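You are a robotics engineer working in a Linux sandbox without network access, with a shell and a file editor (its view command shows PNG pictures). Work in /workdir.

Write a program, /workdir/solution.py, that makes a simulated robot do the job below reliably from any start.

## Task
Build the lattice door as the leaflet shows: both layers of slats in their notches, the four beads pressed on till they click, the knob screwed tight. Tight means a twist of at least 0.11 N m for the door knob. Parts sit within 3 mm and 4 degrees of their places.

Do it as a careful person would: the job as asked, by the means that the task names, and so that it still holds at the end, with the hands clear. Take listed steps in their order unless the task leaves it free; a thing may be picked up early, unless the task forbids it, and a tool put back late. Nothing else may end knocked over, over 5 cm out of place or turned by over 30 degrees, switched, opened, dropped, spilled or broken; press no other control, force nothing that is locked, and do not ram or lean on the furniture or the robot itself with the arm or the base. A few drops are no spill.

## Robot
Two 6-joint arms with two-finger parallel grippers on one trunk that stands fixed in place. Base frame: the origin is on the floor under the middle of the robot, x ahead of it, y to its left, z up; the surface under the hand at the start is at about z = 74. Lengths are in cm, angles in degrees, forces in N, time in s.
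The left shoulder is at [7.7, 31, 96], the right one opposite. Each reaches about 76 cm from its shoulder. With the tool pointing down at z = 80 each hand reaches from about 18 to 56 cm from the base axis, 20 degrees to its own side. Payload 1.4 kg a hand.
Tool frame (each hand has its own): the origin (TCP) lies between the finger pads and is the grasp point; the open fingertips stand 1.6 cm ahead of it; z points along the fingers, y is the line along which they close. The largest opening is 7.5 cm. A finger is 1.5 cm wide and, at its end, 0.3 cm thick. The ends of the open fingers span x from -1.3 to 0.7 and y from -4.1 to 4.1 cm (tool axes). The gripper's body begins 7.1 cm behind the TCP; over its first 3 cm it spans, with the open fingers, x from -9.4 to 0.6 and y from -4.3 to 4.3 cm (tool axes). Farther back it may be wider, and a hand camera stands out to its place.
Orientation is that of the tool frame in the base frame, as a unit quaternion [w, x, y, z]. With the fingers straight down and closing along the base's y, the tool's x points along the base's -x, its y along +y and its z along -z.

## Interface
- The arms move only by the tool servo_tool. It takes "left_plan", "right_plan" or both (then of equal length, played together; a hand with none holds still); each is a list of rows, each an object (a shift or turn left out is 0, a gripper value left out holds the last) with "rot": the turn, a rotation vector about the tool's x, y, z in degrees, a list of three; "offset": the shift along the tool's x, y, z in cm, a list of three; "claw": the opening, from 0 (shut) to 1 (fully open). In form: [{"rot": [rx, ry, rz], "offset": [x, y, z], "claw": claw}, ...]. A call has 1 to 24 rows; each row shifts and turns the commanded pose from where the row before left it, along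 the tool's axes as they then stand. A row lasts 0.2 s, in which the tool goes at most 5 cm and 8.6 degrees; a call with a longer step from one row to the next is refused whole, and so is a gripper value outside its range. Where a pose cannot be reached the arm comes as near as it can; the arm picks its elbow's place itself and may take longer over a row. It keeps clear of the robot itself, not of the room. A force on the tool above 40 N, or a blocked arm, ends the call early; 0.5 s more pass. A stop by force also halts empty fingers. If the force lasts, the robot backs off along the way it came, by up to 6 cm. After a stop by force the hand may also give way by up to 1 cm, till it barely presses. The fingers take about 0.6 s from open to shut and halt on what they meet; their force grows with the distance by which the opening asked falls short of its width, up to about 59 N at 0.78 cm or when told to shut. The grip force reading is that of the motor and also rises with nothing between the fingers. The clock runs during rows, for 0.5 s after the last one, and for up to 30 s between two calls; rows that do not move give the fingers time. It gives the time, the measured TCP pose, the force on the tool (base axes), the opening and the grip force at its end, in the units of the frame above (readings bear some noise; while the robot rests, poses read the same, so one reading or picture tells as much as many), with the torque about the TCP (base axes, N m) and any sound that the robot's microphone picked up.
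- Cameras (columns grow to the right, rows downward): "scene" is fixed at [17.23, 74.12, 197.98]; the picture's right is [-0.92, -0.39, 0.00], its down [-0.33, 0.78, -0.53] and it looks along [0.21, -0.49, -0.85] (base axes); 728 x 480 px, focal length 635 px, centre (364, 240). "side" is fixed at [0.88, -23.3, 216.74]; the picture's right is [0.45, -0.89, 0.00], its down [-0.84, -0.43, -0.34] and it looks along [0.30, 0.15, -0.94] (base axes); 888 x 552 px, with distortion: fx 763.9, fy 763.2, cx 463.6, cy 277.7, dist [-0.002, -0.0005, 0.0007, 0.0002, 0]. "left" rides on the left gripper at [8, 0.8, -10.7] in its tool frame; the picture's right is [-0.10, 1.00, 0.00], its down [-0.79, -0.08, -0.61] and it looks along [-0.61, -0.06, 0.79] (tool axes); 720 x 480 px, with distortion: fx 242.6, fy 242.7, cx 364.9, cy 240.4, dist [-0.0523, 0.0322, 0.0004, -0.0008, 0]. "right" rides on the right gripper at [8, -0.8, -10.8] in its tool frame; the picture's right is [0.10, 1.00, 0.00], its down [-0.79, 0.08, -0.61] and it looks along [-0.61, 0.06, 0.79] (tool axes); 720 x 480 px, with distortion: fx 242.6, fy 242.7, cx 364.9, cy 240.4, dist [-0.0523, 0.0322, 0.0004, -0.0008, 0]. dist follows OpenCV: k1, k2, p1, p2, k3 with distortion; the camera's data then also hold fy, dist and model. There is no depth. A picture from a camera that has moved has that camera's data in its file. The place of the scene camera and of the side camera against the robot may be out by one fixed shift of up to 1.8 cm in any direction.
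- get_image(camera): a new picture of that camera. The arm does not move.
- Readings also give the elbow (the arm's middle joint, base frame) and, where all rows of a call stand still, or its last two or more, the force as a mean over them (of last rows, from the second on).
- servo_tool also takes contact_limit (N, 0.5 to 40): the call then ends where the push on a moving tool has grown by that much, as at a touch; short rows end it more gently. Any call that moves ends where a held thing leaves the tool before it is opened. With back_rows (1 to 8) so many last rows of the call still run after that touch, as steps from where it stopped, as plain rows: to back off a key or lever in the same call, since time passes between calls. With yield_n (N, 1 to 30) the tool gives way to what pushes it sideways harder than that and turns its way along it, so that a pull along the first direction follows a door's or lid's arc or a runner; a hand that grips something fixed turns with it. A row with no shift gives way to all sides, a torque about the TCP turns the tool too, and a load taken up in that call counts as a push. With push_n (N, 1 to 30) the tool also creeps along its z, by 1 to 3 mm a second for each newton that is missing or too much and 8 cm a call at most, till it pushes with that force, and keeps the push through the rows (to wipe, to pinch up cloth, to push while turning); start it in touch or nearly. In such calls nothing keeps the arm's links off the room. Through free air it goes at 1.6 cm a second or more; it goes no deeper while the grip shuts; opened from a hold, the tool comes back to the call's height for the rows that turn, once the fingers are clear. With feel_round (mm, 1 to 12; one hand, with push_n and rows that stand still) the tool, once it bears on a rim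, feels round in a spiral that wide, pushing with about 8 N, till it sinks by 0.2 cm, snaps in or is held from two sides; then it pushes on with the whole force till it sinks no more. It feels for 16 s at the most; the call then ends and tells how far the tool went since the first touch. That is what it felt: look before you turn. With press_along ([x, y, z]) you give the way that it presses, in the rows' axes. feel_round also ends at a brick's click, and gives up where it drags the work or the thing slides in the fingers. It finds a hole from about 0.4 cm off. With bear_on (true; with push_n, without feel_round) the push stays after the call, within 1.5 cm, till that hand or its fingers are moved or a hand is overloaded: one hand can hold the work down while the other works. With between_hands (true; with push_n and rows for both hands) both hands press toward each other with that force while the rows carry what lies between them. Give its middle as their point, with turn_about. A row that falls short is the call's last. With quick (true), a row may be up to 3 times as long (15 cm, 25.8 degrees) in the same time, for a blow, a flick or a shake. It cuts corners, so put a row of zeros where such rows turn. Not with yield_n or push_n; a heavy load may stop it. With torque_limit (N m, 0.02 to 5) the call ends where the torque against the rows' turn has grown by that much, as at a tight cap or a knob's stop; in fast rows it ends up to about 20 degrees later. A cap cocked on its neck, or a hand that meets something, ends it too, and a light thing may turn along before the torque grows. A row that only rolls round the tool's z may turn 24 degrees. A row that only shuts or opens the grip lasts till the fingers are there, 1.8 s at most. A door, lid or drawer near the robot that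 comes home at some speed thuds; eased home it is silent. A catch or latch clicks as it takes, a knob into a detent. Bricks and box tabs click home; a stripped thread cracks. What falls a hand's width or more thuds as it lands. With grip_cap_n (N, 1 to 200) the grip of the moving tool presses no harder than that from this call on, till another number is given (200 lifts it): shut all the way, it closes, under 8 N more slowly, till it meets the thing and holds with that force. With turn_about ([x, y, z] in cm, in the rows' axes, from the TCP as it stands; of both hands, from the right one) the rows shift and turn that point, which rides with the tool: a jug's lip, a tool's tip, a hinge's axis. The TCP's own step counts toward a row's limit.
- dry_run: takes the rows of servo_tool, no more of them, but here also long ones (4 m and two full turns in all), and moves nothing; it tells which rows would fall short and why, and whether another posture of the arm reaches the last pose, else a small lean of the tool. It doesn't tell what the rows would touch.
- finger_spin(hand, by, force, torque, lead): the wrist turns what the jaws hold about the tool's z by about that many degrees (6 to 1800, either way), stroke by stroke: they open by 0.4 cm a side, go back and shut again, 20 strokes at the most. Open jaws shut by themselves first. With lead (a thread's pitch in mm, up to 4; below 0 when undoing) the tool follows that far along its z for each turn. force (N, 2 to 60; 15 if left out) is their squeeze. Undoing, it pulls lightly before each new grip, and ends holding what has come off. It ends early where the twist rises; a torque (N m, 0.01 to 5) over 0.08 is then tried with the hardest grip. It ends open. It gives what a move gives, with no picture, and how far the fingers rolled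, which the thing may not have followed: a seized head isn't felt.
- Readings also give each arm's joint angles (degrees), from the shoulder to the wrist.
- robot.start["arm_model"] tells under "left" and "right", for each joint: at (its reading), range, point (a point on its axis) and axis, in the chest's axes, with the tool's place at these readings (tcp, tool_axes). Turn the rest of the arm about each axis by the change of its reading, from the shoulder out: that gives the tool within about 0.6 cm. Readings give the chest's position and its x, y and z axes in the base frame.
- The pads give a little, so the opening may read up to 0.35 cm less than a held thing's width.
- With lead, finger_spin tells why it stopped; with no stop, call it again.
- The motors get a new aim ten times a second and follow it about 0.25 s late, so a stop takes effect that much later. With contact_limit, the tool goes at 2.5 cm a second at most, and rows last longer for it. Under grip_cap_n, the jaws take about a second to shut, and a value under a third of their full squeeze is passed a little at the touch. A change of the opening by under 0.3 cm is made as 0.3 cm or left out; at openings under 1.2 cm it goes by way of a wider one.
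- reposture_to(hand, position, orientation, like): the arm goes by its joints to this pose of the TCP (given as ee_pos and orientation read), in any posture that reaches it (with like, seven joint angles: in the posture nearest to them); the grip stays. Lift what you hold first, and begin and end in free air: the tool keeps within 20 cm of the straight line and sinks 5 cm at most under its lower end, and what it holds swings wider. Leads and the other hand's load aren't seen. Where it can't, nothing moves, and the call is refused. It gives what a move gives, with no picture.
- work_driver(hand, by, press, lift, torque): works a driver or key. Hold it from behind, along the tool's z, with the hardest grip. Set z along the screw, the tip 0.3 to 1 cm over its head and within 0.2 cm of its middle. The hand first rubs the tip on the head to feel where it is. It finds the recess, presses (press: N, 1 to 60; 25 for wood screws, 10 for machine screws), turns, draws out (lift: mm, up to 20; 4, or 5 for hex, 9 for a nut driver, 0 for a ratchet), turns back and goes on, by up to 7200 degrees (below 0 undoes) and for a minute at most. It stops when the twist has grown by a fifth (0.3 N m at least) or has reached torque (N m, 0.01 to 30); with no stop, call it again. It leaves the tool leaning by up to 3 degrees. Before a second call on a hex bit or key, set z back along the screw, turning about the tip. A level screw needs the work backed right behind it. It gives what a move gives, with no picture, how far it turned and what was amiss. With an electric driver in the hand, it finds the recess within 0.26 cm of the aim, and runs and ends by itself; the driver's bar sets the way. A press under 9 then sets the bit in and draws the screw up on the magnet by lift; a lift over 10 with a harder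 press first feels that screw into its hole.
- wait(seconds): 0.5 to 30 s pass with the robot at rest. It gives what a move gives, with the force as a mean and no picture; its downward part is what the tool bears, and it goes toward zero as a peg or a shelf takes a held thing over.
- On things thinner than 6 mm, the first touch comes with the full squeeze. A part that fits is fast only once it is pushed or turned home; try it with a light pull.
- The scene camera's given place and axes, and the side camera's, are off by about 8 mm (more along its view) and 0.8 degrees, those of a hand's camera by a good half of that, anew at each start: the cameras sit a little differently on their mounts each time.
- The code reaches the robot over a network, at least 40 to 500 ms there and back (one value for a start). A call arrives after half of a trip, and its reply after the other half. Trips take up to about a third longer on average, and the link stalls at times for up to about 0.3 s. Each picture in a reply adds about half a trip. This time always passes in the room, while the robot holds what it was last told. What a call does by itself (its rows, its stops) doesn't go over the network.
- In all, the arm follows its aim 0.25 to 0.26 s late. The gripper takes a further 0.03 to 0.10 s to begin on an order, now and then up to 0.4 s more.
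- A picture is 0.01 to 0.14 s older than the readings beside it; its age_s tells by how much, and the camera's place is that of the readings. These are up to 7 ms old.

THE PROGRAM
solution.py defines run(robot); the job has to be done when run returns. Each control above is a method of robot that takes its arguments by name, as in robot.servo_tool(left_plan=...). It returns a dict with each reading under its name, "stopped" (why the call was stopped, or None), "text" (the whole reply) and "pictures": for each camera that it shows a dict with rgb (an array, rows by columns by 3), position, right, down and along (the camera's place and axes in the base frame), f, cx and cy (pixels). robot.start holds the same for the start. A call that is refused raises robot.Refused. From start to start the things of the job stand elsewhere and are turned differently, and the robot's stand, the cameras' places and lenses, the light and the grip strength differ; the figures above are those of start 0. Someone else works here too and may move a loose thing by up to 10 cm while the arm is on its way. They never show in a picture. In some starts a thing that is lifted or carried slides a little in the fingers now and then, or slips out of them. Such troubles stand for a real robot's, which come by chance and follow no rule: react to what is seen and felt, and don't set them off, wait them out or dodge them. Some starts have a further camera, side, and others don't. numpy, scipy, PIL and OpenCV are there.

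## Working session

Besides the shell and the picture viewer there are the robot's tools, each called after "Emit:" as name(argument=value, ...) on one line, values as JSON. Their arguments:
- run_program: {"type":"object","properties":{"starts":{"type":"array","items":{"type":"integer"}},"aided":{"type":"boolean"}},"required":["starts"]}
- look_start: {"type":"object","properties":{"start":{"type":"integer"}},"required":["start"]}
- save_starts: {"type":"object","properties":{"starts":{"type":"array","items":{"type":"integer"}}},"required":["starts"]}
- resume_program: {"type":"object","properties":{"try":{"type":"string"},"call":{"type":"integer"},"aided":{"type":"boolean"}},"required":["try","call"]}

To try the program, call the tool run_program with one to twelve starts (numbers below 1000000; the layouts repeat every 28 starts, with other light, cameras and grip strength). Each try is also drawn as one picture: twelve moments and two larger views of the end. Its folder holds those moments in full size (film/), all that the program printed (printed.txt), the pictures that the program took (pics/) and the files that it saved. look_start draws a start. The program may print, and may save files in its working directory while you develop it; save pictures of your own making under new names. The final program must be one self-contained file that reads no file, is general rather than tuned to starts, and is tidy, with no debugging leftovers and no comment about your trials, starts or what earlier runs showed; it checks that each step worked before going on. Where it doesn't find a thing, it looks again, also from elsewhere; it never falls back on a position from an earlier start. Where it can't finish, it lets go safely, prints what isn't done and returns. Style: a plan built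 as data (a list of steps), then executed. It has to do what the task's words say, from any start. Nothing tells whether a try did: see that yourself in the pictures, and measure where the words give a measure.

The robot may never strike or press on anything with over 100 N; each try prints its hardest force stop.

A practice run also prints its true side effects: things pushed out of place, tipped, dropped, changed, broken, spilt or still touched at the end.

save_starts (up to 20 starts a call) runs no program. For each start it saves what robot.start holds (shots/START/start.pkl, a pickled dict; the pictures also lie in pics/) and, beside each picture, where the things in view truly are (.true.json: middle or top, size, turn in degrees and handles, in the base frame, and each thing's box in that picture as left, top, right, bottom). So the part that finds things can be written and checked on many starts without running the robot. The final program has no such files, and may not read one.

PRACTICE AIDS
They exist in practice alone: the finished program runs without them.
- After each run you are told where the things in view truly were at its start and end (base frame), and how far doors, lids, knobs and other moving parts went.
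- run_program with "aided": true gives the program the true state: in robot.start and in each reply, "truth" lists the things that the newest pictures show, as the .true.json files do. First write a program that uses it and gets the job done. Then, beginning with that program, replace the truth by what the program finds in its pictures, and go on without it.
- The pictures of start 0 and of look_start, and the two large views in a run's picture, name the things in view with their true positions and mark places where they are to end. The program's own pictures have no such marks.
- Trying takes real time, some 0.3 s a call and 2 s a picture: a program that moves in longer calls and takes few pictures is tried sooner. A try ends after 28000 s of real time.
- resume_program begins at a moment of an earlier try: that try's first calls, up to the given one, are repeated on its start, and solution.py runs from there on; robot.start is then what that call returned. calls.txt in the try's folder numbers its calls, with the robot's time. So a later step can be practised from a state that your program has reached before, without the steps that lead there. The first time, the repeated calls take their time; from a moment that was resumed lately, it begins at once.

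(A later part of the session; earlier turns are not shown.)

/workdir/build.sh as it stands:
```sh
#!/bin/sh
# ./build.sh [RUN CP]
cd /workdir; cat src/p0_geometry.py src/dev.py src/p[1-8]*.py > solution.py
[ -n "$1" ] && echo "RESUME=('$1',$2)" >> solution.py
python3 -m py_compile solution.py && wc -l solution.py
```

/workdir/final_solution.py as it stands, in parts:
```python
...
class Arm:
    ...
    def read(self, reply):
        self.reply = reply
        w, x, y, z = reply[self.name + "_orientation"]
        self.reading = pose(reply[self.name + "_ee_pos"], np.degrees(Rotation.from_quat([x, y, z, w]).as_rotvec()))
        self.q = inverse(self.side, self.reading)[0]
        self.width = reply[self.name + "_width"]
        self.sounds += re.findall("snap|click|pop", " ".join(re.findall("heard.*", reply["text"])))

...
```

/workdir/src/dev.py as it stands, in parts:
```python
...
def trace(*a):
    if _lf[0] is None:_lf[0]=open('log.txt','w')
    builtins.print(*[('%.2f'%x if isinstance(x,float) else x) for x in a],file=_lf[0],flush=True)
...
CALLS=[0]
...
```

```bash
cd /workdir; sed -n 900,1230p final_solution.py
```

```text
def lifting(solid):
    """The shifts that lift a part off the table, first out from under the robot's plate."""
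    near = solid[abs(solid[:, 1]) < PLATE[1] + 8, 0].min(initial=100)
    outward = max(PLATE[0] + 4 - near, 0)
    return pose([(0, 0, 1.6), (outward, 0, 1.8), (outward, 0, CARRY)])


def azimuth_of(side, points):
    offsets = points - shoulder(side)
    return np.degrees(np.arctan2(offsets[..., 1], offsets[..., 0]))


class Reach:
    """Tells how much room a hand has at its poses, and finds ways between them."""

    def __init__(self, door, table):
        self.door, self.table = door, table
        if table:
            knobs = [footprint(part.solid, 2.5) for part in table.parts if part.kind in KNOBS]
            self.to_high = distance_to(np.any(knobs + [footprint(door.solid)], axis=0))
            self.to_low = distance_to(np.any([footprint(thing.solid) for thing in table.parts + [door]], axis=0))

    def room(self, arm, tools, load=None):
        """The least margin in cm to the arm's limits, the robot and the things around; load is in tool axes."""
        q, slack = arm.joints_for(tools)
        hand = apply(tools, HAND)
        limits = [slack - 0.8, (np.minimum(q - JOINT_LOW, JOINT_HIGH - q).min(-1) - 4) / 3,
                  to_plate(apply(forward(arm.side, q), GUARDED), GUARDED_RADII),
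                  norm((hand[..., -1, :] - shoulder(arm.side))[..., :2], axis=-1) - 9.5]
        margins = [np.min(limits, axis=0) - arm.caution]
        if self.table:
            under = cells(hand)
            floor = np.select([self.to_high[under] < HAND_RADII + 1, self.to_low[under] < HAND_RADII + 4], [PIN_TOP + 0.2, 1.3], 0.6)
            margins.append(3 * (hand[..., 2] - HAND_RADII - TABLE - floor).min(-1))
            margins.append((self.table.to_tall[under] - HAND_RADII - 1.5).min(-1))
            if load is not None:
                load = apply(tools, load)
                margins += [to_plate(load) - 2.8, self.table.to_tall[cells(load)].min(-1) - 2]
        return np.min(margins, axis=0)

    def way(self, arm, start, end, load=None):
        """Poses that swing the hand round its shoulder from start to end, bulging where that needs room."""
        def polar(tool):
            x, y, z = tool[:3, 3] - shoulder(arm.side)
            azimuth, yaw = azimuth_of(arm.side, tool[:3, 3]), np.degrees(np.arctan2(-tool[0, 1], tool[1, 1]))
            tilt = twist(inv(flat(0, 0, 0, yaw)) @ tool @ inv(DOWN))[3:]
            return np.array([np.hypot(x, y), azimuth, z, wrap(yaw - azimuth), *tilt])

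        first, last = polar(start), polar(end)
        count = int(max(norm(end[:3, 3] - start[:3, 3]) / 3.2, norm(last[3:] - first[3:]) / 6)) + 2
        share = np.arange(1, count + 1) / count
        outward, upward = grid(np.arange(-14, 15, 2), [0, 3, 6, 10])
        bulge = np.minimum(1.3 * np.sin(np.pi * share), 1)
        radius, azimuth, z, yaw, *tilt = (first + share[:, None] * (last - first)).T
        ways = (pose(shoulder(arm.side)) @ flat(0, 0, 0, azimuth)
                @ flat(radius + outward[:, None] * bulge, 0, z + upward[:, None] * bulge, yaw) @ pose(turn=vec(*tilt)) @ DOWN)
        lack = np.maximum(0.5 - self.room(arm, ways, load)[:, :-1], 0)
        best = np.argmin(20 * lack.max(1) + 5 * lack.mean(1) + 0.1 * (abs(outward) + upward))
        return ways[best]


def strain(room):
    """The cost of working with so little room."""
    return np.where(room >= 0, 2 / (np.maximum(room, 0) + 0.6), np.inf)


# ---------------------------------------------------------------- choosing grasps

HALF_TURNS = flat(0, 0, 0, [0, 180])
GRIP_PLAY = 1.1
# The middle of the finger pads, in tool axes.
PADS = pose((-0.25, 0, 0))
# A way to take a part, which lies at origin; a bar has its +x end on the camera's side of the hand.
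# It goes on either to its place, turned by turn, or to the spot: a Part that tells how to set it down.
Grasp = namedtuple("Grasp", "cost arm part origin tool turn spot")
# Where the shut fingertips come down, and how they move on from there.
Touch = namedtuple("Touch", "cost arm tool shift")


def symmetries(kind):
    return {KNOB: flat(0, 0, 0, np.arange(0, 360, 15)), LYING_KNOB: HALF_TURNS[:1]}.get(kind, HALF_TURNS)


def grasps(kind):
    """Tool poses in a part's axes, where along it the fingertips are, and their costs."""
    if kind == KNOB:
        lean = np.arange(0, 46, 15)
        return hand_pose(0, 0, 2.4, 180, lean) @ pose((0, 0, -0.75)) @ inv(PADS), np.zeros(len(lean)), lean / 15
    if kind == LYING_KNOB:
        yaw, lean = grid([0, 180], np.arange(-42, 55, 4))
        return hand_pose(0.8, 0, 1.25, yaw, lean) @ pose((0.1, 0, -0.55)), np.zeros(len(yaw)), abs(lean) / 40
    inset, lean = grid(np.arange(1.5, kind.size[0] - 1.4, 0.8), np.arange(-15, 46, 5))
    along = kind.size[0] / 2 - inset
    tools = hand_pose(along + 1.2 * np.sin(np.radians(lean)), 0, 1.72, 180, lean)
    return tools, along, abs(lean - 8) / 15 + abs(inset - 7) / 3


def rests(kind):
    """The ways to set a part down, the better first: each the kind that it then is, with its axes in the present ones."""
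    return [(KNOB, LYING)] * (kind == LYING_KNOB) + [(kind, np.eye(4))]


def anchor(kind):
    """How far from its middle a part is held in its place: at its ends or by its pins."""
    return PIN_OFFSET if kind in BEADS else kind.size[0] / 2


def tilted(place, back=0.0, aside=0.0, up=0.0, rise=0.0, swing=0.0):
    """A bar in its seat's axes: the near end drawn back, aside and up, the far end higher still by rise
    and swung round the near one."""
    span = anchor(place.kind)
    return flat(span - back, aside, up, swing) @ pose(turn=(0, np.degrees(rise / span / 2), 0)) @ pose((-span, 0, 0))


def stages(place):
    """The poses, in its seat's axes, that a part passes on its way in."""
    passed = [np.eye(4), pose((0, 0, CARRY - place.pose[2, 3]))]
    if place.kind == KNOB:
        return passed + list(flat(0, 0, 0, [-50, 50]))
    return passed + [tilted(place, back=1, rise=1.8)] * (place.kind in SLATS)


def strokes(kind):
    """Ways to push a part, in its axes: the point that the fingertips meet, the way out from it, and the part's move.
    A bar swings round its other end or slides along; the knob rolls, and a bar on edge falls over."""
    length, width, height = kind.size
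    if kind not in BARS:
        turns = symmetries(KNOB if kind in KNOBS else kind)
        return [(vec(0, 0, height - 0.8) + out * width / 2, out, (*-4 * out, 0, 0, 0), np.zeros(3)) for out in turns[:, :3, 1]]
    swings = [(vec(end * (length / 2 - 1.5), side * width / 2, 0.1), vec(0, side, 0), (0, 0, 0, 0, 0, -end * side * angle), vec(-0.4 * end * length, 0, 0))
              for end, side, angle in zip(*grid([1, -1], [1, -1], [20, 40, 60]))]
    return swings + [(vec(end * length / 2, 0, 0.1), vec(end, 0, 0), (-end * way, 0, 0, 0, 0, 0), np.zeros(3))
                     for end, way in zip(*grid([1, -1], [5, 10]))]


def cheapest(options):
    return min((option for option in options if np.isfinite(option.cost)), key=lambda option: option.cost, default=None)


class Chooser:
    """Weighs the ways to take parts from the table and to bring them to their places."""

    def __init__(self, arms, reach):
        self.arms, self.reach, self.door, self.table = arms, reach, reach.door, reach.table

    def nearer_arm(self, point):
        return min(self.arms, key=lambda arm: norm(shoulder(arm.side) - point))

    def others(self, part, *reserved):
        """The distance to everything else that lies on the table, and to the reserved solids."""
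        solids = [self.door.solid, *reserved] + [other.solid for other in self.table.parts if other is not part]
        return distance_to(np.any([footprint(solid) for solid in solids], axis=0))

    def taking(self, arm, kind, origins, tools, others):
        """The costs of these grasps on a part that lies at these origins."""
        poses = origins[..., None, :, :] @ tools
        room = np.minimum(self.reach.room(arm, poses), self.reach.room(arm, raised(poses, CARRY)))
        fingers = vec(*grid([-1.2, 0.5], np.array([-1, 1]) * (kind.size[1] + GRIP_PLAY + 0.5) / 2, 0.8))
        gap = others[cells(apply(poses, fingers))].min(-1)
        return strain(room) + np.where(gap > 0.2, 5 * np.maximum(1 - gap, 0), np.inf)

    def placing(self, arm, place, door=None):
        """The costs of a part's grasps at a place, for each way round."""
        tools, along, costs = grasps(place.kind)
        seats = ((self.door.pose if door is None else door) @ place.pose @ symmetries(place.kind))[:, None]
        room = np.min([self.reach.room(arm, seats @ stage @ tools) for stage in stages(place)], axis=0)
        fits = (abs(along) <= place.leeway) & (place.kind.size[0] / 2 - along < 9)
        if place.kind == KNOB:
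            fits &= tools[:, 2, 2] < -0.99
        return np.where(fits, costs + 2 * strain(room), np.inf)

    def serving(self, arm, kind, place):
        """The costs of a part's grasps for its next move toward the place, if it has one."""
        tools, _, costs = grasps(kind)
        if place is None:
            return costs
        if kind == place.kind:
            return self.placing(arm, place).min(0)
        upright = raised(inv(LYING) @ tools, TABLE)
        clear = np.minimum(*[(apply(poses, HAND)[..., 2] - HAND_RADII).min(-1) for poses in (upright, raised(tools, TABLE))])
        return strain(3 * (clear - TABLE - 0.6))

    def direct(self, part, place, others):
        """The cheapest grasp that brings a part straight to a place, or None."""
        tools, origins, options = grasps(part.kind)[0], part.pose @ symmetries(part.kind), []
        for arm in self.arms if part.kind == place.kind else []:
            total = self.taking(arm, part.kind, origins, tools, others)[:, None] + self.placing(arm, place)
            end, turn, index = np.unravel_index(total.argmin(), total.shape)
            options.append(Grasp(total.min(), arm, part, origins[end], tools[index], symmetries(part.kind)[turn], None))
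        return cheapest(options)

    def spots(self, kind, place, others):
        """Free spots for a part, and the costs of going on from there toward the place, straight or by a detour."""
        spots = flat(*grid(np.arange(22, 60, 2.5), np.arange(-55, 56, 2.5), [TABLE], np.arange(0, 360, 22.5)))
        free = np.min([others, self.table.to_edge, self.table.to_tall - 2], axis=0)
        gap = free[cells(apply(spots, spine(kind)))].min(-1) - kind.size[1] / 2
        chosen = (gap > 1.6) & (to_plate(apply(spots, spine(kind))) > 4)
        spots, gap, onward = spots[chosen], gap[chosen], []
        for arm in self.arms:
            tools, serving = grasps(kind)[0], self.serving(arm, kind, place)
            best, detour = np.argsort(serving)[:12:3], 25 if np.isfinite(serving).any() else 50
            onward.append((self.taking(arm, kind, spots, tools[best], others) + serving[best]).min(1))
            onward.append(self.taking(arm, kind, spots, tools[:13][::-3 if kind in BARS else 1], others).min(1) + detour)
        costs = np.min(onward, axis=0) + 6 / np.minimum(gap, 6)
        return spots[np.isfinite(costs)], costs[np.isfinite(costs)]

    def putting(self, arm, kind, tool, spots, costs, others):
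        """The cheapest of these spots to set down a part that is held by this grasp, and its cost."""
        if not len(spots):
            return np.inf, None
        costs = costs + self.taking(arm, kind, spots, tool[None], others)[:, 0]
        return costs.min(), Part(kind, spots[costs.argmin()])

    def transfer(self, part, place, *reserved):
        """The cheapest grasp that brings a part to a spot from which it can go on, or None."""
        if part.kind not in BARS + KNOBS:
            return None
        tools, _, costs = grasps(part.kind)
        origins, others, options = part.pose @ symmetries(part.kind), self.others(part, *reserved), []
        takings = [self.taking(arm, part.kind, origins, tools, self.others(part)) + costs for arm in self.arms]
        for kind, axes in rests(part.kind) if np.isfinite(takings).any() else []:
            spots = self.spots(kind, place, others)
            for arm, taking in zip(self.arms, takings):
                if kind != part.kind:
                    taking = taking + self.serving(arm, part.kind, KNOB_PLACE)
                for end, index in zip(*np.unravel_index(np.argsort(taking, axis=None)[:12], taking.shape)):
                    if np.isfinite(taking[end, index]):
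                        cost, spot = self.putting(arm, kind, inv(axes) @ tools[index], *spots, others)
                        options.append(Grasp(taking[end, index] + cost, arm, part, origins[end], tools[index], None, spot))
            if cheapest(options):
                break
        return cheapest(options)

    def retrieving(self, part):
        """The cheapest grasp on a bar that lies on top of other things, or None."""
        tools, _, costs = grasps(part.kind)
        origins, heights = part.pose @ HALF_TURNS, relief(self.door, self.table.parts)
        poses = origins[:, None] @ tools
        tips = apply(poses, vec(*grid([-1, 0, 0.5], np.array([-2, -1, 1, 2]) * 0.4 + np.array([-1, -1, 1, 1]) * part.kind.size[1] / 2, [TIP])))
        clashes = np.maximum(TABLE + heights[cells(tips)] - tips[..., 2], 0).max(-1)
        options = []
        for arm in self.arms:
            total = strain(np.minimum(*[self.reach.room(arm, raised(poses, up)) for up in (0, CARRY - 3)])) + costs + 20 * clashes
            end, index = np.unravel_index(total.argmin(), total.shape)
            options.append(Grasp(total.min(), arm, part, origins[end], tools[index], None, None))
        return cheapest(options)

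    def part_for(self, place):
        """The part for a place, leaving fit parts for the other open places of its kind."""
        places = [place] + [other for other in PLACES if other.kind == place.kind and other not in self.door.filled + [place]]
        parts = [part for part in self.table.parts if part.kind.name.endswith(place.kind.name)]
        if not parts:
            raise Trouble(f"no {place.kind.name} is to be seen")
        costs = np.zeros((len(places), len(parts)))
        for column, part in enumerate(parts):
            others, nearer = self.others(part), self.nearer_arm(part.pose[:3, 3])
            for row, other in enumerate(places):
                grasp = self.direct(part, other, others)
                detour = 40 + norm(part.pose[:2, 3]) / 10 + min(self.placing(nearer, other).min(), 40)
                costs[row, column] = grasp.cost if grasp else detour
        costs[0] *= 1.1
        return parts[linear_sum_assignment(costs[:len(parts)])[1][0]]

    def outlook(self, arm, points, direction):
        """The pose from which a hand's camera sees these points best, slanting from this direction."""
        middle = points.mean(0)
        x, y, z, yaw, lean = grid(np.arange(-18, 13, 3), np.arange(-15, 16, 3), TABLE + np.array([9, 13, 17]),
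                                  np.arange(-90, 91, 30), [-15, 0, 15, 30])
        tools = hand_pose(middle[0] + x, middle[1] + y, z, azimuth_of(arm.side, middle) + yaw, lean)
        cameras = tools @ arm.mount()
        seen, rays = apply(inv(cameras), points), cameras[:, None, :3, 3] - points
        across, down = (seen[..., i] / np.maximum(seen[..., 2], 0.5) for i in (0, 1))
        clear = (abs(across) < 1.3) & (abs(down) < 0.85) & ((down < -0.15) | (abs(across) > 0.35 + 0.9 * down))
        slant = (rays @ direction / rays[..., 2]).mean(1)
        turn = norm(twist(inv(arm.goal) @ tools)[:, 3:], axis=1)
        costs = strain(self.reach.room(arm, tools)) + 40 * (1 - clear.mean(1)) + 8 * abs(slant - 0.6) + norm(rays, axis=-1).max(1) / 4 + turn / 60
        return tools[costs.argmin()]

    def touching(self, arm, tip, shift, most_tilt):
        """The cheapest way to set the shut fingertips on this point and to move them by the shift."""
        tilt, roll = grid(np.arange(-min(most_tilt, 24), most_tilt + 1, 4), np.arange(-105, 106, 15))
        tools = hand_pose(*tip, azimuth_of(arm.side, tip), tilt) @ pose((0, 0, -TIP), vec(0, 0, roll))
        room = np.min([self.reach.room(arm, pose(way) @ raised(tools, up)) for way in (0 * shift, shift) for up in (0, CARRY)], axis=0)
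        costs = strain(room) + abs(tilt - 8) / 12 + abs(roll) / 90 + 2 * np.maximum(-tools[:, :3, 0] @ shift / (norm(shift) + 1), 0)
        return Touch(costs.min(), arm, tools[costs.argmin()], shift)

    def awkwardness(self, kind, where, others):
        """How hard it is to take a part that lies there."""
        taking = min(self.taking(arm, kind, where @ symmetries(kind), grasps(kind)[0], others).min() for arm in self.arms)
        return min(taking, 12) + min(norm(apply(where, spine(kind)) - shoulder(arm.side), axis=1).min() for arm in self.arms) / 2

    def raking(self, part):
        """The best stroke that pushes a part to where a hand can take it, or None."""
        others, options = self.others(part), []
        free = np.min([others, self.table.to_edge - 2, self.table.to_tall - 2], axis=0)
        for point, out, move, pivot in strokes(part.kind):
            way = part.pose @ pose(pivot) @ nudge(np.outer([0.4, 0.7, 1], move)) @ pose(-pivot)
            unturned = pose(apply(way[-1], point) - apply(part.pose, point)) @ part.pose
            crowding = np.maximum(2.5 - free[cells(apply(np.array([*way, unturned]), spine(part.kind)))], 0).max(-1)
            cost = self.awkwardness(part.kind, way[-1], others) + 5 * crowding[:-1].mean() + 2 * crowding[-1]
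            for behind in (2.4, 1.5, 0.7):
                start, end = apply(part.pose, point + behind * out), apply(way[-1], point + 0.8 * out)
                for arm in self.arms if others[cells(start)] > 0.9 else []:
                    touch = self.touching(arm, start, end - start, 56)
                    options.append(touch._replace(cost=cost + touch.cost + 4 / behind))
        return cheapest(options)


# ---------------------------------------------------------------- looking and handling

# Where the left hand looks from in a survey: x, y, z, yaw, lean. The right hand mirrors it.
SURVEY = [(28, 45, 95, 20, 0), (42, 50, 102, 20, 30), (42, 24, 102, -8, 30),
          (28, 22, 95, -15, 0), (28, 4, 95, -25, 0), (38, 4, 101, -20, 22)]
# Close looks at the door for the calibration: distance short of its middle, z, yaw, lean, bank.
CLOSE_LOOKS = [(4, 86, 0, 20, 0), (10, 86, 60, 0, 0), (8, 88, 0, 10, 20), (10, 86, -60, 0, 0), (8, 88, 0, 10, -20), (10, 84, 0, 0, 0)]

# What a hand holds: the part's kind and its pose in tool axes.
Load = namedtuple("Load", "kind pose")


def squared(held):
    """A part's pose in tool axes once the pads have squared it up between them."""
    across = held[:3, 1] * np.sign(held[1, 1])
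    return pose(held[:3, 3] * [1, 0, 1], np.degrees(np.cross(across, (0, 1, 0)))) @ pose(-held[:3, 3]) @ held


def bar_score(fit, kind):
    """How well a bar fits, with extra weight on its +x end and the hole beside it."""
    marks = (fit.points[:, 0] > 0) & (abs(fit.points[:, 1]) < kind.size[1] / 2 - 0.01)
    return fit.score + 0.2 * fit.matched[marks].sum() / max(marks.sum(), 10)
```

```bash
cd /workdir; sed -n 1230,1530p final_solution.py
```

```text
class Bench:
    """The arms, and what they have found out about the door and the table."""

    def __init__(self, robot):
        self.sounds = []
        self.arms = [Arm(robot, name, self.sounds) for name in ("left", "right")]
        self.door, self.table = Door(), None
        self.unfinished = None
        self.fallen = None
        self.slides = 0

    @property
    def clicked(self):
        return self.sounds[-1:] in (["snap"], ["click"])

    @property
    def reach(self):
        return Reach(self.door, self.table)

    @property
    def chooser(self):
        return Chooser(self.arms, self.reach)

    def swing(self, arm, goal, **options):
        load = arm.held and apply(arm.held.pose, spine(arm.held.kind))
        arm.move(self.reach.way(arm, arm.goal, goal, load), speed=4.5, **options)
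        arm.recover_aim()

    def park(self, arm):
        if norm(twist(inv(arm.goal) @ PARK[arm.side])[:3]) > 4:
            self.swing(arm, PARK[arm.side])

    def travel(self, arm, goal, **options):
        """Takes a hand through free air to the goal, with the other one out of its way."""
        self.park(next(other for other in self.arms if other is not arm))
        self.swing(arm, goal, **options)

    def look_from(self, arm, goal, **options):
        self.travel(arm, goal, **options)
        return View(arm)

    def look_round(self, arm):
        return [self.look_from(arm, hand_pose(x, y * arm.side, z, yaw * arm.side, lean), opening=MAX_OPENING)
                for x, y, z, yaw, lean in SURVEY]

    def look_at(self, points, direction):
        """A close picture of these points by the nearer hand, slanting from this direction."""
        arm = self.chooser.nearer_arm(points.mean(0))
        return self.look_from(arm, self.chooser.outlook(arm, points, direction), opening=0)

    def map_table(self, views):
        """Finds the parts in these pictures; if some are missing, looks behind the frame's rails as well."""
        self.table = Table(views, self.door)
        if len(self.table.parts) + len(self.door.filled) < len(PLACES):
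            strip = vec(FRAME_SIZE / 2 + 2, np.linspace(-12, 12, 5), 0)
            sides = self.door.pose @ flat(0, 0, 0, [0, 90, 180, 270])
            self.table = Table(views + [self.look_at(apply(side, strip), side[:3, 0]) for side in sides], self.door)

    def facing_door(self, arm, short, z, yaw, lean, bank):
        """A pose on the line from the shoulder to the door's middle, short of it and within easy reach."""
        middle = self.door.pose[:3, 3]
        radius = min(norm((middle - shoulder(arm.side))[:2]) - short, 52 if lean > 15 else 46)
        return flat(*shoulder(arm.side)[:2], 0, azimuth_of(arm.side, middle)) @ hand_pose(radius, 0, z, yaw, lean, bank)

    def get_bearings(self):
        """Finds the door, calibrates both arms on it and surveys the table."""
        sightings, strays, fingers, wide, close = [], [], [], [], []
        self.door.pose = None
        for arm in self.arms:
            arm.errors = USUAL_ERRORS

        def sight(view, fit):
            if not is_door(fit) or len(fit.points) < 260:
                return
            sightings.append((view.arm, view.q, inv(view.camera) @ fit.pose))
            where, misfits = calibrate(self.arms, sightings, fingers, self.door.pose)
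            if misfits.max() > 0.55 or norm(view.arm.errors[16:]) > 0.9:
                strays.append(sightings.pop())
                if len(strays) > 2 or not sightings:
                    raise Trouble("the door frame has moved")
                where, _ = calibrate(self.arms, sightings, fingers, self.door.pose)
            self.door.pose = where

        for arm in self.arms:
            views = self.look_round(arm)
            fingers += [(arm, tip) for tip in map(locate_fingers, views) if tip is not None]
            view, fit = self.search_door(views[-3:])
            sight(view, fit)
            for look in CLOSE_LOOKS:
                close.append(self.look_from(arm, self.facing_door(arm, *look)))
                sight(close[-1], self.door.fit(close[-1], self.door.pose))
            for other in views[2:]:
                if other is not view:
                    sight(other, self.door.fit(other, self.door.pose))
            if sum(seer is arm for seer, _, _ in sightings) < 5:
                raise Trouble("the door frame is not seen well enough")
            wide += views
        self.door.pose = max(self.door.pose @ HALF_TURNS, key=lambda way: sum(self.door.stud_sign(view, way) for view in close))
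        self.map_table(wide)

    def search_door(self, views):
        """Finds the door in these pictures. Returns the one that shows it best, and the fit."""
        view, fit = max(((view, self.door.search(view)) for view in views), key=lambda pair: pair[1].matched.sum())
        turned = fit.pose @ flat(0, 0, 0, [0, 90, 180, 270])
        if self.door.pose is not None:
            turned = turned[[abs(yaw_of(inv(self.door.pose) @ turned)).argmin()]]
        fit = max((self.door.fit(view, guess) for guess in turned), key=lambda fit: fit.score)
        if not is_door(fit):
            raise Trouble("the door frame is not to be seen")
        self.door.pose = level(fit.pose)
        return view, fit

    def survey(self):
        """Looks over the whole table again."""
        left, right = (self.look_round(arm) for arm in self.arms)
        self.search_door(left[-2:] + right[-2:])
        self.map_table(left + right)

    def see_door(self, view, *covered):
        """The door's pose as this arm meets it here; these solids may hide some of it."""
        held = view.arm.held
        if held:
            covered += (apply(view.tool @ held.pose, corners(held.kind.size)),)
        fit = self.door.fit(view, self.door.pose, covered)
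        if not is_door(fit) or norm(apply(fit.pose, FRAME_BOX) - self.door.solid, axis=1).max() > 1.5:
            raise Trouble("the door frame is not where it was")
        self.door.pose = level(fit.pose)
        return fit.pose

    def see_load(self, view):
        """Measures how a bar lies in the fingers, and makes sure that it has not slid in them."""
        kind, held = view.arm.held
        fit_bar = partial(view.fit, hidden=view.gripper_mask(1), pivot=inv(held)[:3, 3])
        guess, edges, loosely = view.tool @ held, partial(bar_edges, kind), (0.6, 0.03, 0.4, 0.1, 6, 0.4)
        rough = fit_bar(partial(bar_outline, kind), guess, loosely, (24, 14, 8), by_colour=True).pose
        steady = fit_bar(edges, guess, (0.3, 0.03, 0.02, 0.1, 0.2, 0.4), (5, 3, 2))
        slid = max(bar_score(fit_bar(edges, start, loosely, (8, 5, 3, 2)), kind) for start in (guess, rough))
        if slid - bar_score(steady, kind) > 0.2 + 0.15 * self.slides:
            self.slides += 1
            raise Trouble(f"the {kind.name} has slid in the fingers")
        view.arm.held = Load(kind, inv(view.tool) @ steady.pose)

    def sight_part(self, arm, part, origin, goal, opening):
        """Looks at a part from above the goal. Returns how far it is from where it was thought to be."""
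        found = locate(self.look_from(arm, raised(goal, CARRY), opening=opening), part.kind, origin)
        if not found:
            raise Trouble(f"the {part.kind.name} is not where it was")
        part.kind, part.pose = found.kind, found.pose
        return found.pose @ inv(origin)

    def take(self, grasp):
        """Takes a part from the table. Returns False if it lies otherwise than the grasp expects."""
        arm, part, kind = grasp.arm, grasp.part, grasp.part.kind
        goal = grasp.origin @ grasp.tool
        change = self.sight_part(arm, part, grasp.origin, goal, kind.size[1] + GRIP_PLAY)
        if part.kind != kind or abs(yaw_of(change)) > 12 or self.reach.room(arm, change @ goal) < -0.6:
            return False
        self.lower(arm, change @ goal)
        if arm.tool[2, 3] > goal[2, 3] + 0.62:
            raise Trouble(f"the fingers do not come down beside the {kind.name}")
        self.table.parts.remove(part)
        self.grip(arm, kind, part.pose)
        arm.move(lifting(part.solid) @ change @ goal, speed=2.5)
        if kind in BARS:
            self.see_load(View(arm))
        return True

    def lower(self, arm, goal):
        """Brings the open fingers down to the goal, making up for the joints' lag."""
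        arm.move([raised(goal, 1.5)], speed=2.5, rest=0)
        arm.move([goal], speed=0.8)
        short = arm.tool[2, 3] - goal[2, 3]
        if short > 0.25:
            arm.move([raised(goal, -min(short, 0.8))], speed=0.4)

    def grip(self, arm, kind, where):
        held = squared(inv(arm.tool) @ where)
        arm.grip(0)
        if abs(arm.width + 0.15 - kind.size[1]) > 0.3:
            arm.grip(max(arm.width, kind.size[1]) + GRIP_PLAY)
            raise Trouble(f"the fingers missed the {kind.name}")
        arm.held = Load(kind, held)

    def release(self, arm):
        kind, arm.held = arm.held.kind, None
        arm.grip(kind.size[1] + GRIP_PLAY)

    def rise(self, arm):
        arm.move([raised(arm.goal, max(TABLE + CARRY + 1.7 - arm.goal[2, 3], 0))], speed=2)

    def put_down(self, arm, spot):
        axes = dict(rests(arm.held.kind))[spot.kind]
        goal = spot.pose @ inv(arm.held.pose @ axes)
        self.travel(arm, raised(goal, CARRY))
        arm.move([raised(goal, 1)], speed=2, rest=0)
        arm.move([raised(goal, -0.25)], speed=0.4)
        self.table.parts.append(spot)
        self.release(arm)
        self.rise(arm)

    def drag(self, arm, start, shift, force):
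        """Sets the shut fingertips down at start and moves them by the shift, pushing with the force."""
        arm.move([raised(start, 1.5)], speed=2, rest=0)
        way = pose(np.linspace(0, 1, int(norm(shift)) + 2)[:, None] * shift) @ start
        pushes = [arm.bearing(tool, apply(tool, [(0, 0, TIP)]), force * (1 if index else np.array([0, 0, 1]))) for index, tool in enumerate(way)]
        arm.follow([start] + pushes, speed=0.9, rest=2)
        arm.move([pose(-0.5 * unit(shift)) @ arm.tool], speed=1)
        self.rise(arm)

    def rake(self, part):
        """Pushes a part that no hand can take as it lies."""
        touch, origin = self.chooser.raking(part), part.pose
        if not touch:
            raise Trouble(f"the {part.kind.name} is out of reach")
        tip = apply(touch.tool, (0, 0, TIP))
        down = 1.2 * (tip[2] < TABLE + 0.5)
        change = self.sight_part(touch.arm, part, origin, touch.tool, 0)
        self.drag(touch.arm, pose(apply(change, tip) - tip) @ touch.tool, touch.shift, down * (unit(touch.shift) - (0, 0, 1)))
        self.survey()

    def fetch(self, place):
        """Gets the part for a place into a hand that can bring it there. Returns the grasp."""
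        for _ in range(8):
            chooser = self.chooser
            part = chooser.part_for(place)
            grasp = chooser.direct(part, place, chooser.others(part)) or chooser.transfer(part, place)
            if not grasp:
                self.rake(part)
            elif self.take(grasp):
                if not grasp.spot:
                    return grasp
                self.put_down(grasp.arm, grasp.spot)
        raise Trouble(f"no hand can bring a {place.kind.name} to its place")

    def empty_hands(self):
        """Lifts the hands and sets down what they still hold."""
        for arm in self.arms:
            arm.follow([])
            if arm.held and abs(arm.width + 0.15 - arm.held.kind.size[1]) > 0.4:
                self.fallen = Part(arm.held.kind, arm.tool @ arm.held.pose)
                self.release(arm)
            if norm(twist(inv(arm.aim) @ arm.reading)[:3]) > 12:
                arm.lose_aim()
            self.rise(arm)
            if arm.held:
                chooser, kind = self.chooser, arm.held.kind
                others = chooser.others(None)
                _, spot = chooser.putting(arm, kind, inv(arm.held.pose), *chooser.spots(kind, None, others), others)
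                self.put_down(arm, spot)

    def retrieve(self, fallen):
        """Looks for a bar that has fallen, and moves it to a free spot if it lies on the door or on other parts."""
        where = level(fallen.pose)
        around = apply(where, np.vstack([spine(fallen.kind), circle(8, 8)]))
        views = [self.look_at(around, side * where[:3, 1]) for side in (1, -1)]
        part = locate_fallen(views, fallen, self.door, self.table.parts)
        if not part or self.chooser.others(None)[footprint(part.solid)].min() > 0:
            return
        grasp = self.chooser.retrieving(part)
        if grasp:
            goal = grasp.origin @ grasp.tool
            self.travel(grasp.arm, raised(goal, CARRY - 3), opening=part.kind.size[1] + 1.8)
            self.lower(grasp.arm, goal)
            self.fallen = part
            self.grip(grasp.arm, part.kind, grasp.origin)
            self.fallen = None
            grasp.arm.move([raised(goal, CARRY - 1)], speed=2)
            self.empty_hands()

    def regain(self):
        """After a trouble, brings the parts back to the table and looks it over."""
        self.empty_hands()
        fallen, self.fallen = self.fallen, None
        if fallen and fallen.kind not in KNOBS:
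            self.retrieve(fallen)
        if self.table:
            self.survey()

    def withdraw(self):
        self.empty_hands()
        for arm in self.arms:
            self.park(arm)


# ---------------------------------------------------------------- the steps

class Seat:
    """A place as one arm meets it with a part in its fingers. A bar's near end is its +x end."""

    def __init__(self, bench, place):
        self.bench, self.place, self.grasp = bench, place, bench.fetch(place)
        self.arm, self.correction = self.grasp.arm, np.eye(4)
        self.door = bench.door.pose

    @property
    def pose(self):
        return self.door @ self.place.pose @ self.grasp.turn

    def ends(self, where):
```

```bash
cd /workdir; cat src/dev.py; tail -30 runs/038_start180/calls.txt | cut -c1-200; grep -il crack runs/03*/log.txt runs/03*/calls.txt runs/03*/printed.txt
```

```text
import pickle, builtins, time as _time, traceback
np.set_printoptions(precision=2,suppress=True,linewidth=220)
_lf=[None]
def trace(*a):
    if _lf[0] is None:_lf[0]=open('log.txt','w')
    builtins.print(*[('%.2f'%x if isinstance(x,float) else x) for x in a],file=_lf[0],flush=True)
def remark(reply):
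    keys=('time_s','left_','right_','chest','truth')
    t=[l for l in reply['text'].split('\n') if l.strip() and not l.startswith(keys) and 'joints allow' not in l]
    return ' | '.join(t)[:400]
_n=[0];TRUTH=[None]
def keep(view):
    _n[0]+=1;view.number=_n[0]
    d={k:v for k,v in view.__dict__.items() if k not in('arm','rgb')}
    d.update(name=view.arm.name,errors=view.arm.errors.copy(),truth=view.arm.reply.get('truth'),held=view.arm.held and (tuple(view.arm.held[0]),view.arm.held[1]))
    with open('views.pkl','ab') as f: pickle.dump(d,f)
    trace('view',_n[0],view.arm.name)
def truth(job,arm,place):
    if 'truth' not in arm.robot.start:return
    arm.follow([]);T=arm.reply.get('truth')
    if not T:return
    f=[t for t in T if t['name']=='door frame']
    if not f:return
    f=f[0];F=flat(*f['centre'][:2],74,f['yaw'])@pose((-.35,0,0))@place.pose
    c=[t for t in T if place.kind.name in t['name']]
    if not c:return
    t=min(c,key=lambda t:norm(t['centre']-F[:3,3]))
    trace('TRUTH',place.name,apply(inv(F),t['centre'])-[0,0,place.kind.size[2]/2],'yaw',float(wrap(t['yaw']-yaw_of(F),90)),'tilt',t['tilt'],'z',t['foot_top_z'],'frame',f['centre'],f['yaw'])
def checkpoint(job,name):
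    d=dict(held=[a.held and (tuple(a.held[0]),a.held[1]) for a in job.arms],doubt=[a.aim_doubt for a in job.arms],errors=[a.errors for a in job.arms],aims=[a.aim for a in job.arms],door=job.door.pose,filled=len(job.door.filled),
           table={k:v for k,v in job.table.__dict__.items() if k!='parts'},parts=[(tuple(p.kind),p.pose) for p in job.table.parts])
    pickle.dump(d,open(f'cp_{name}.pkl','wb'));trace('CHECKPOINT',name,'call',CALLS[0],'t',max(a.reply['time_s'] for a in job.arms))
def restore(job,path):
    d=pickle.load(open(path,'rb'))
    for a,e,m in zip(job.arms,d['errors'],d['aims']):a.errors=e;a.aim=m
    for a,h,u in zip(job.arms,d.get('held',[None]*2),d.get('doubt',[0,0])):a.held=h and Load(Kind(*h[0]),h[1]);a.aim_doubt=u
    job.door.pose=d['door'];[job.door.add(p) for p in PLACES[:d['filled']]]
    job.table=Table.__new__(Table);job.table.__dict__.update(d['table']);job.table.parts=[Part(Kind(*k),p) for k,p in d['parts']]
CALLS=[0]
class Counted:
    def __init__(s,r):s.r=r;s.start=r.start;s.Refused=r.Refused
    def __getattr__(s,n):
        def f(**k):
            CALLS[0]+=1;return getattr(s.r,n)(**k)
        return f


RESUME=None
def resume(bench):
    if not RESUME:return 0
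    restore(bench,f'/workdir/runs/{RESUME[0]}/cp_{RESUME[1]}.pkl');return RESUME[1]+1
DROPS=[]
def test_drop(seat):
    i=PLACES.index(seat.place)
    if i not in DROPS:return
    DROPS.remove(i);r=np.random.default_rng(int(seat.arm.reply['time_s']*10));a=seat.arm
    g=seat.goal(up=CARRY-seat.place.pose[2,3]);p=g[:3,3]
    way=seat.bench.reach.way(a,a.goal,g);seat.bench.park(next(o for o in seat.bench.arms if o is not a))
    k=max(1,len(way)-1-r.integers(0,3));a.move(way[:k],speed=4.5)
    a.grip(4);a.follow([]);T=a.reply.get('truth') or []
    trace('TESTDROP',a.tool[:3,3],[(t['centre'],t['yaw'],t['tilt']) for t in T if t['name']==seat.place.kind.name and norm(np.array(t['centre'][:2])-a.tool[:2,3])<14])
    raise Trouble('test drop')
781 1426.3 s servo_tool
782 1429.7 s servo_tool
783 1431.0 s servo_tool
784 1432.7 s servo_tool
785 1434.4 s servo_tool
786 1436.1 s servo_tool
787 1437.0 s servo_tool
788 1440.3 s servo_tool
789 1441.4 s servo_tool
790 1443.1 s servo_tool
791 1444.8 s servo_tool
792 1446.5 s servo_tool
793 1448.0 s servo_tool
794 1451.4 s servo_tool
795 1452.7 s servo_tool
796 1454.4 s servo_tool
797 1456.1 s servo_tool
798 1457.8 s servo_tool
799 1458.9 s servo_tool
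800 1462.3 s servo_tool
801 1463.6 s servo_tool
802 1465.3 s servo_tool
803 1466.4 s servo_tool
804 1467.8 s servo_tool
805 1468.7 s servo_tool
806 1469.8 s servo_tool
807 1470.7 s servo_tool
808 1471.8 s servo_tool
809 1477.3 s servo_tool
810 1478.6 s servo_tool
```

```bash
cd /workdir; python3 - <<'E'
s=open('src/dev.py').read()
s=s.replace("""            CALLS[0]+=1;return getattr(s.r,n)(**k)
""","""            CALLS[0]+=1;r=getattr(s.r,n)(**k)
            h=re.findall('heard.*',r.get('text',''))
            if h:trace('HEARD',CALLS[0],' '.join(h)[:120])
            if r.get('stopped'):trace('STOPPED',CALLS[0],str(r['stopped'])[:160])
            return r
""")
open('src/dev.py','w').write(s)
E
./build.sh
```

```text
1973 solution.py
```

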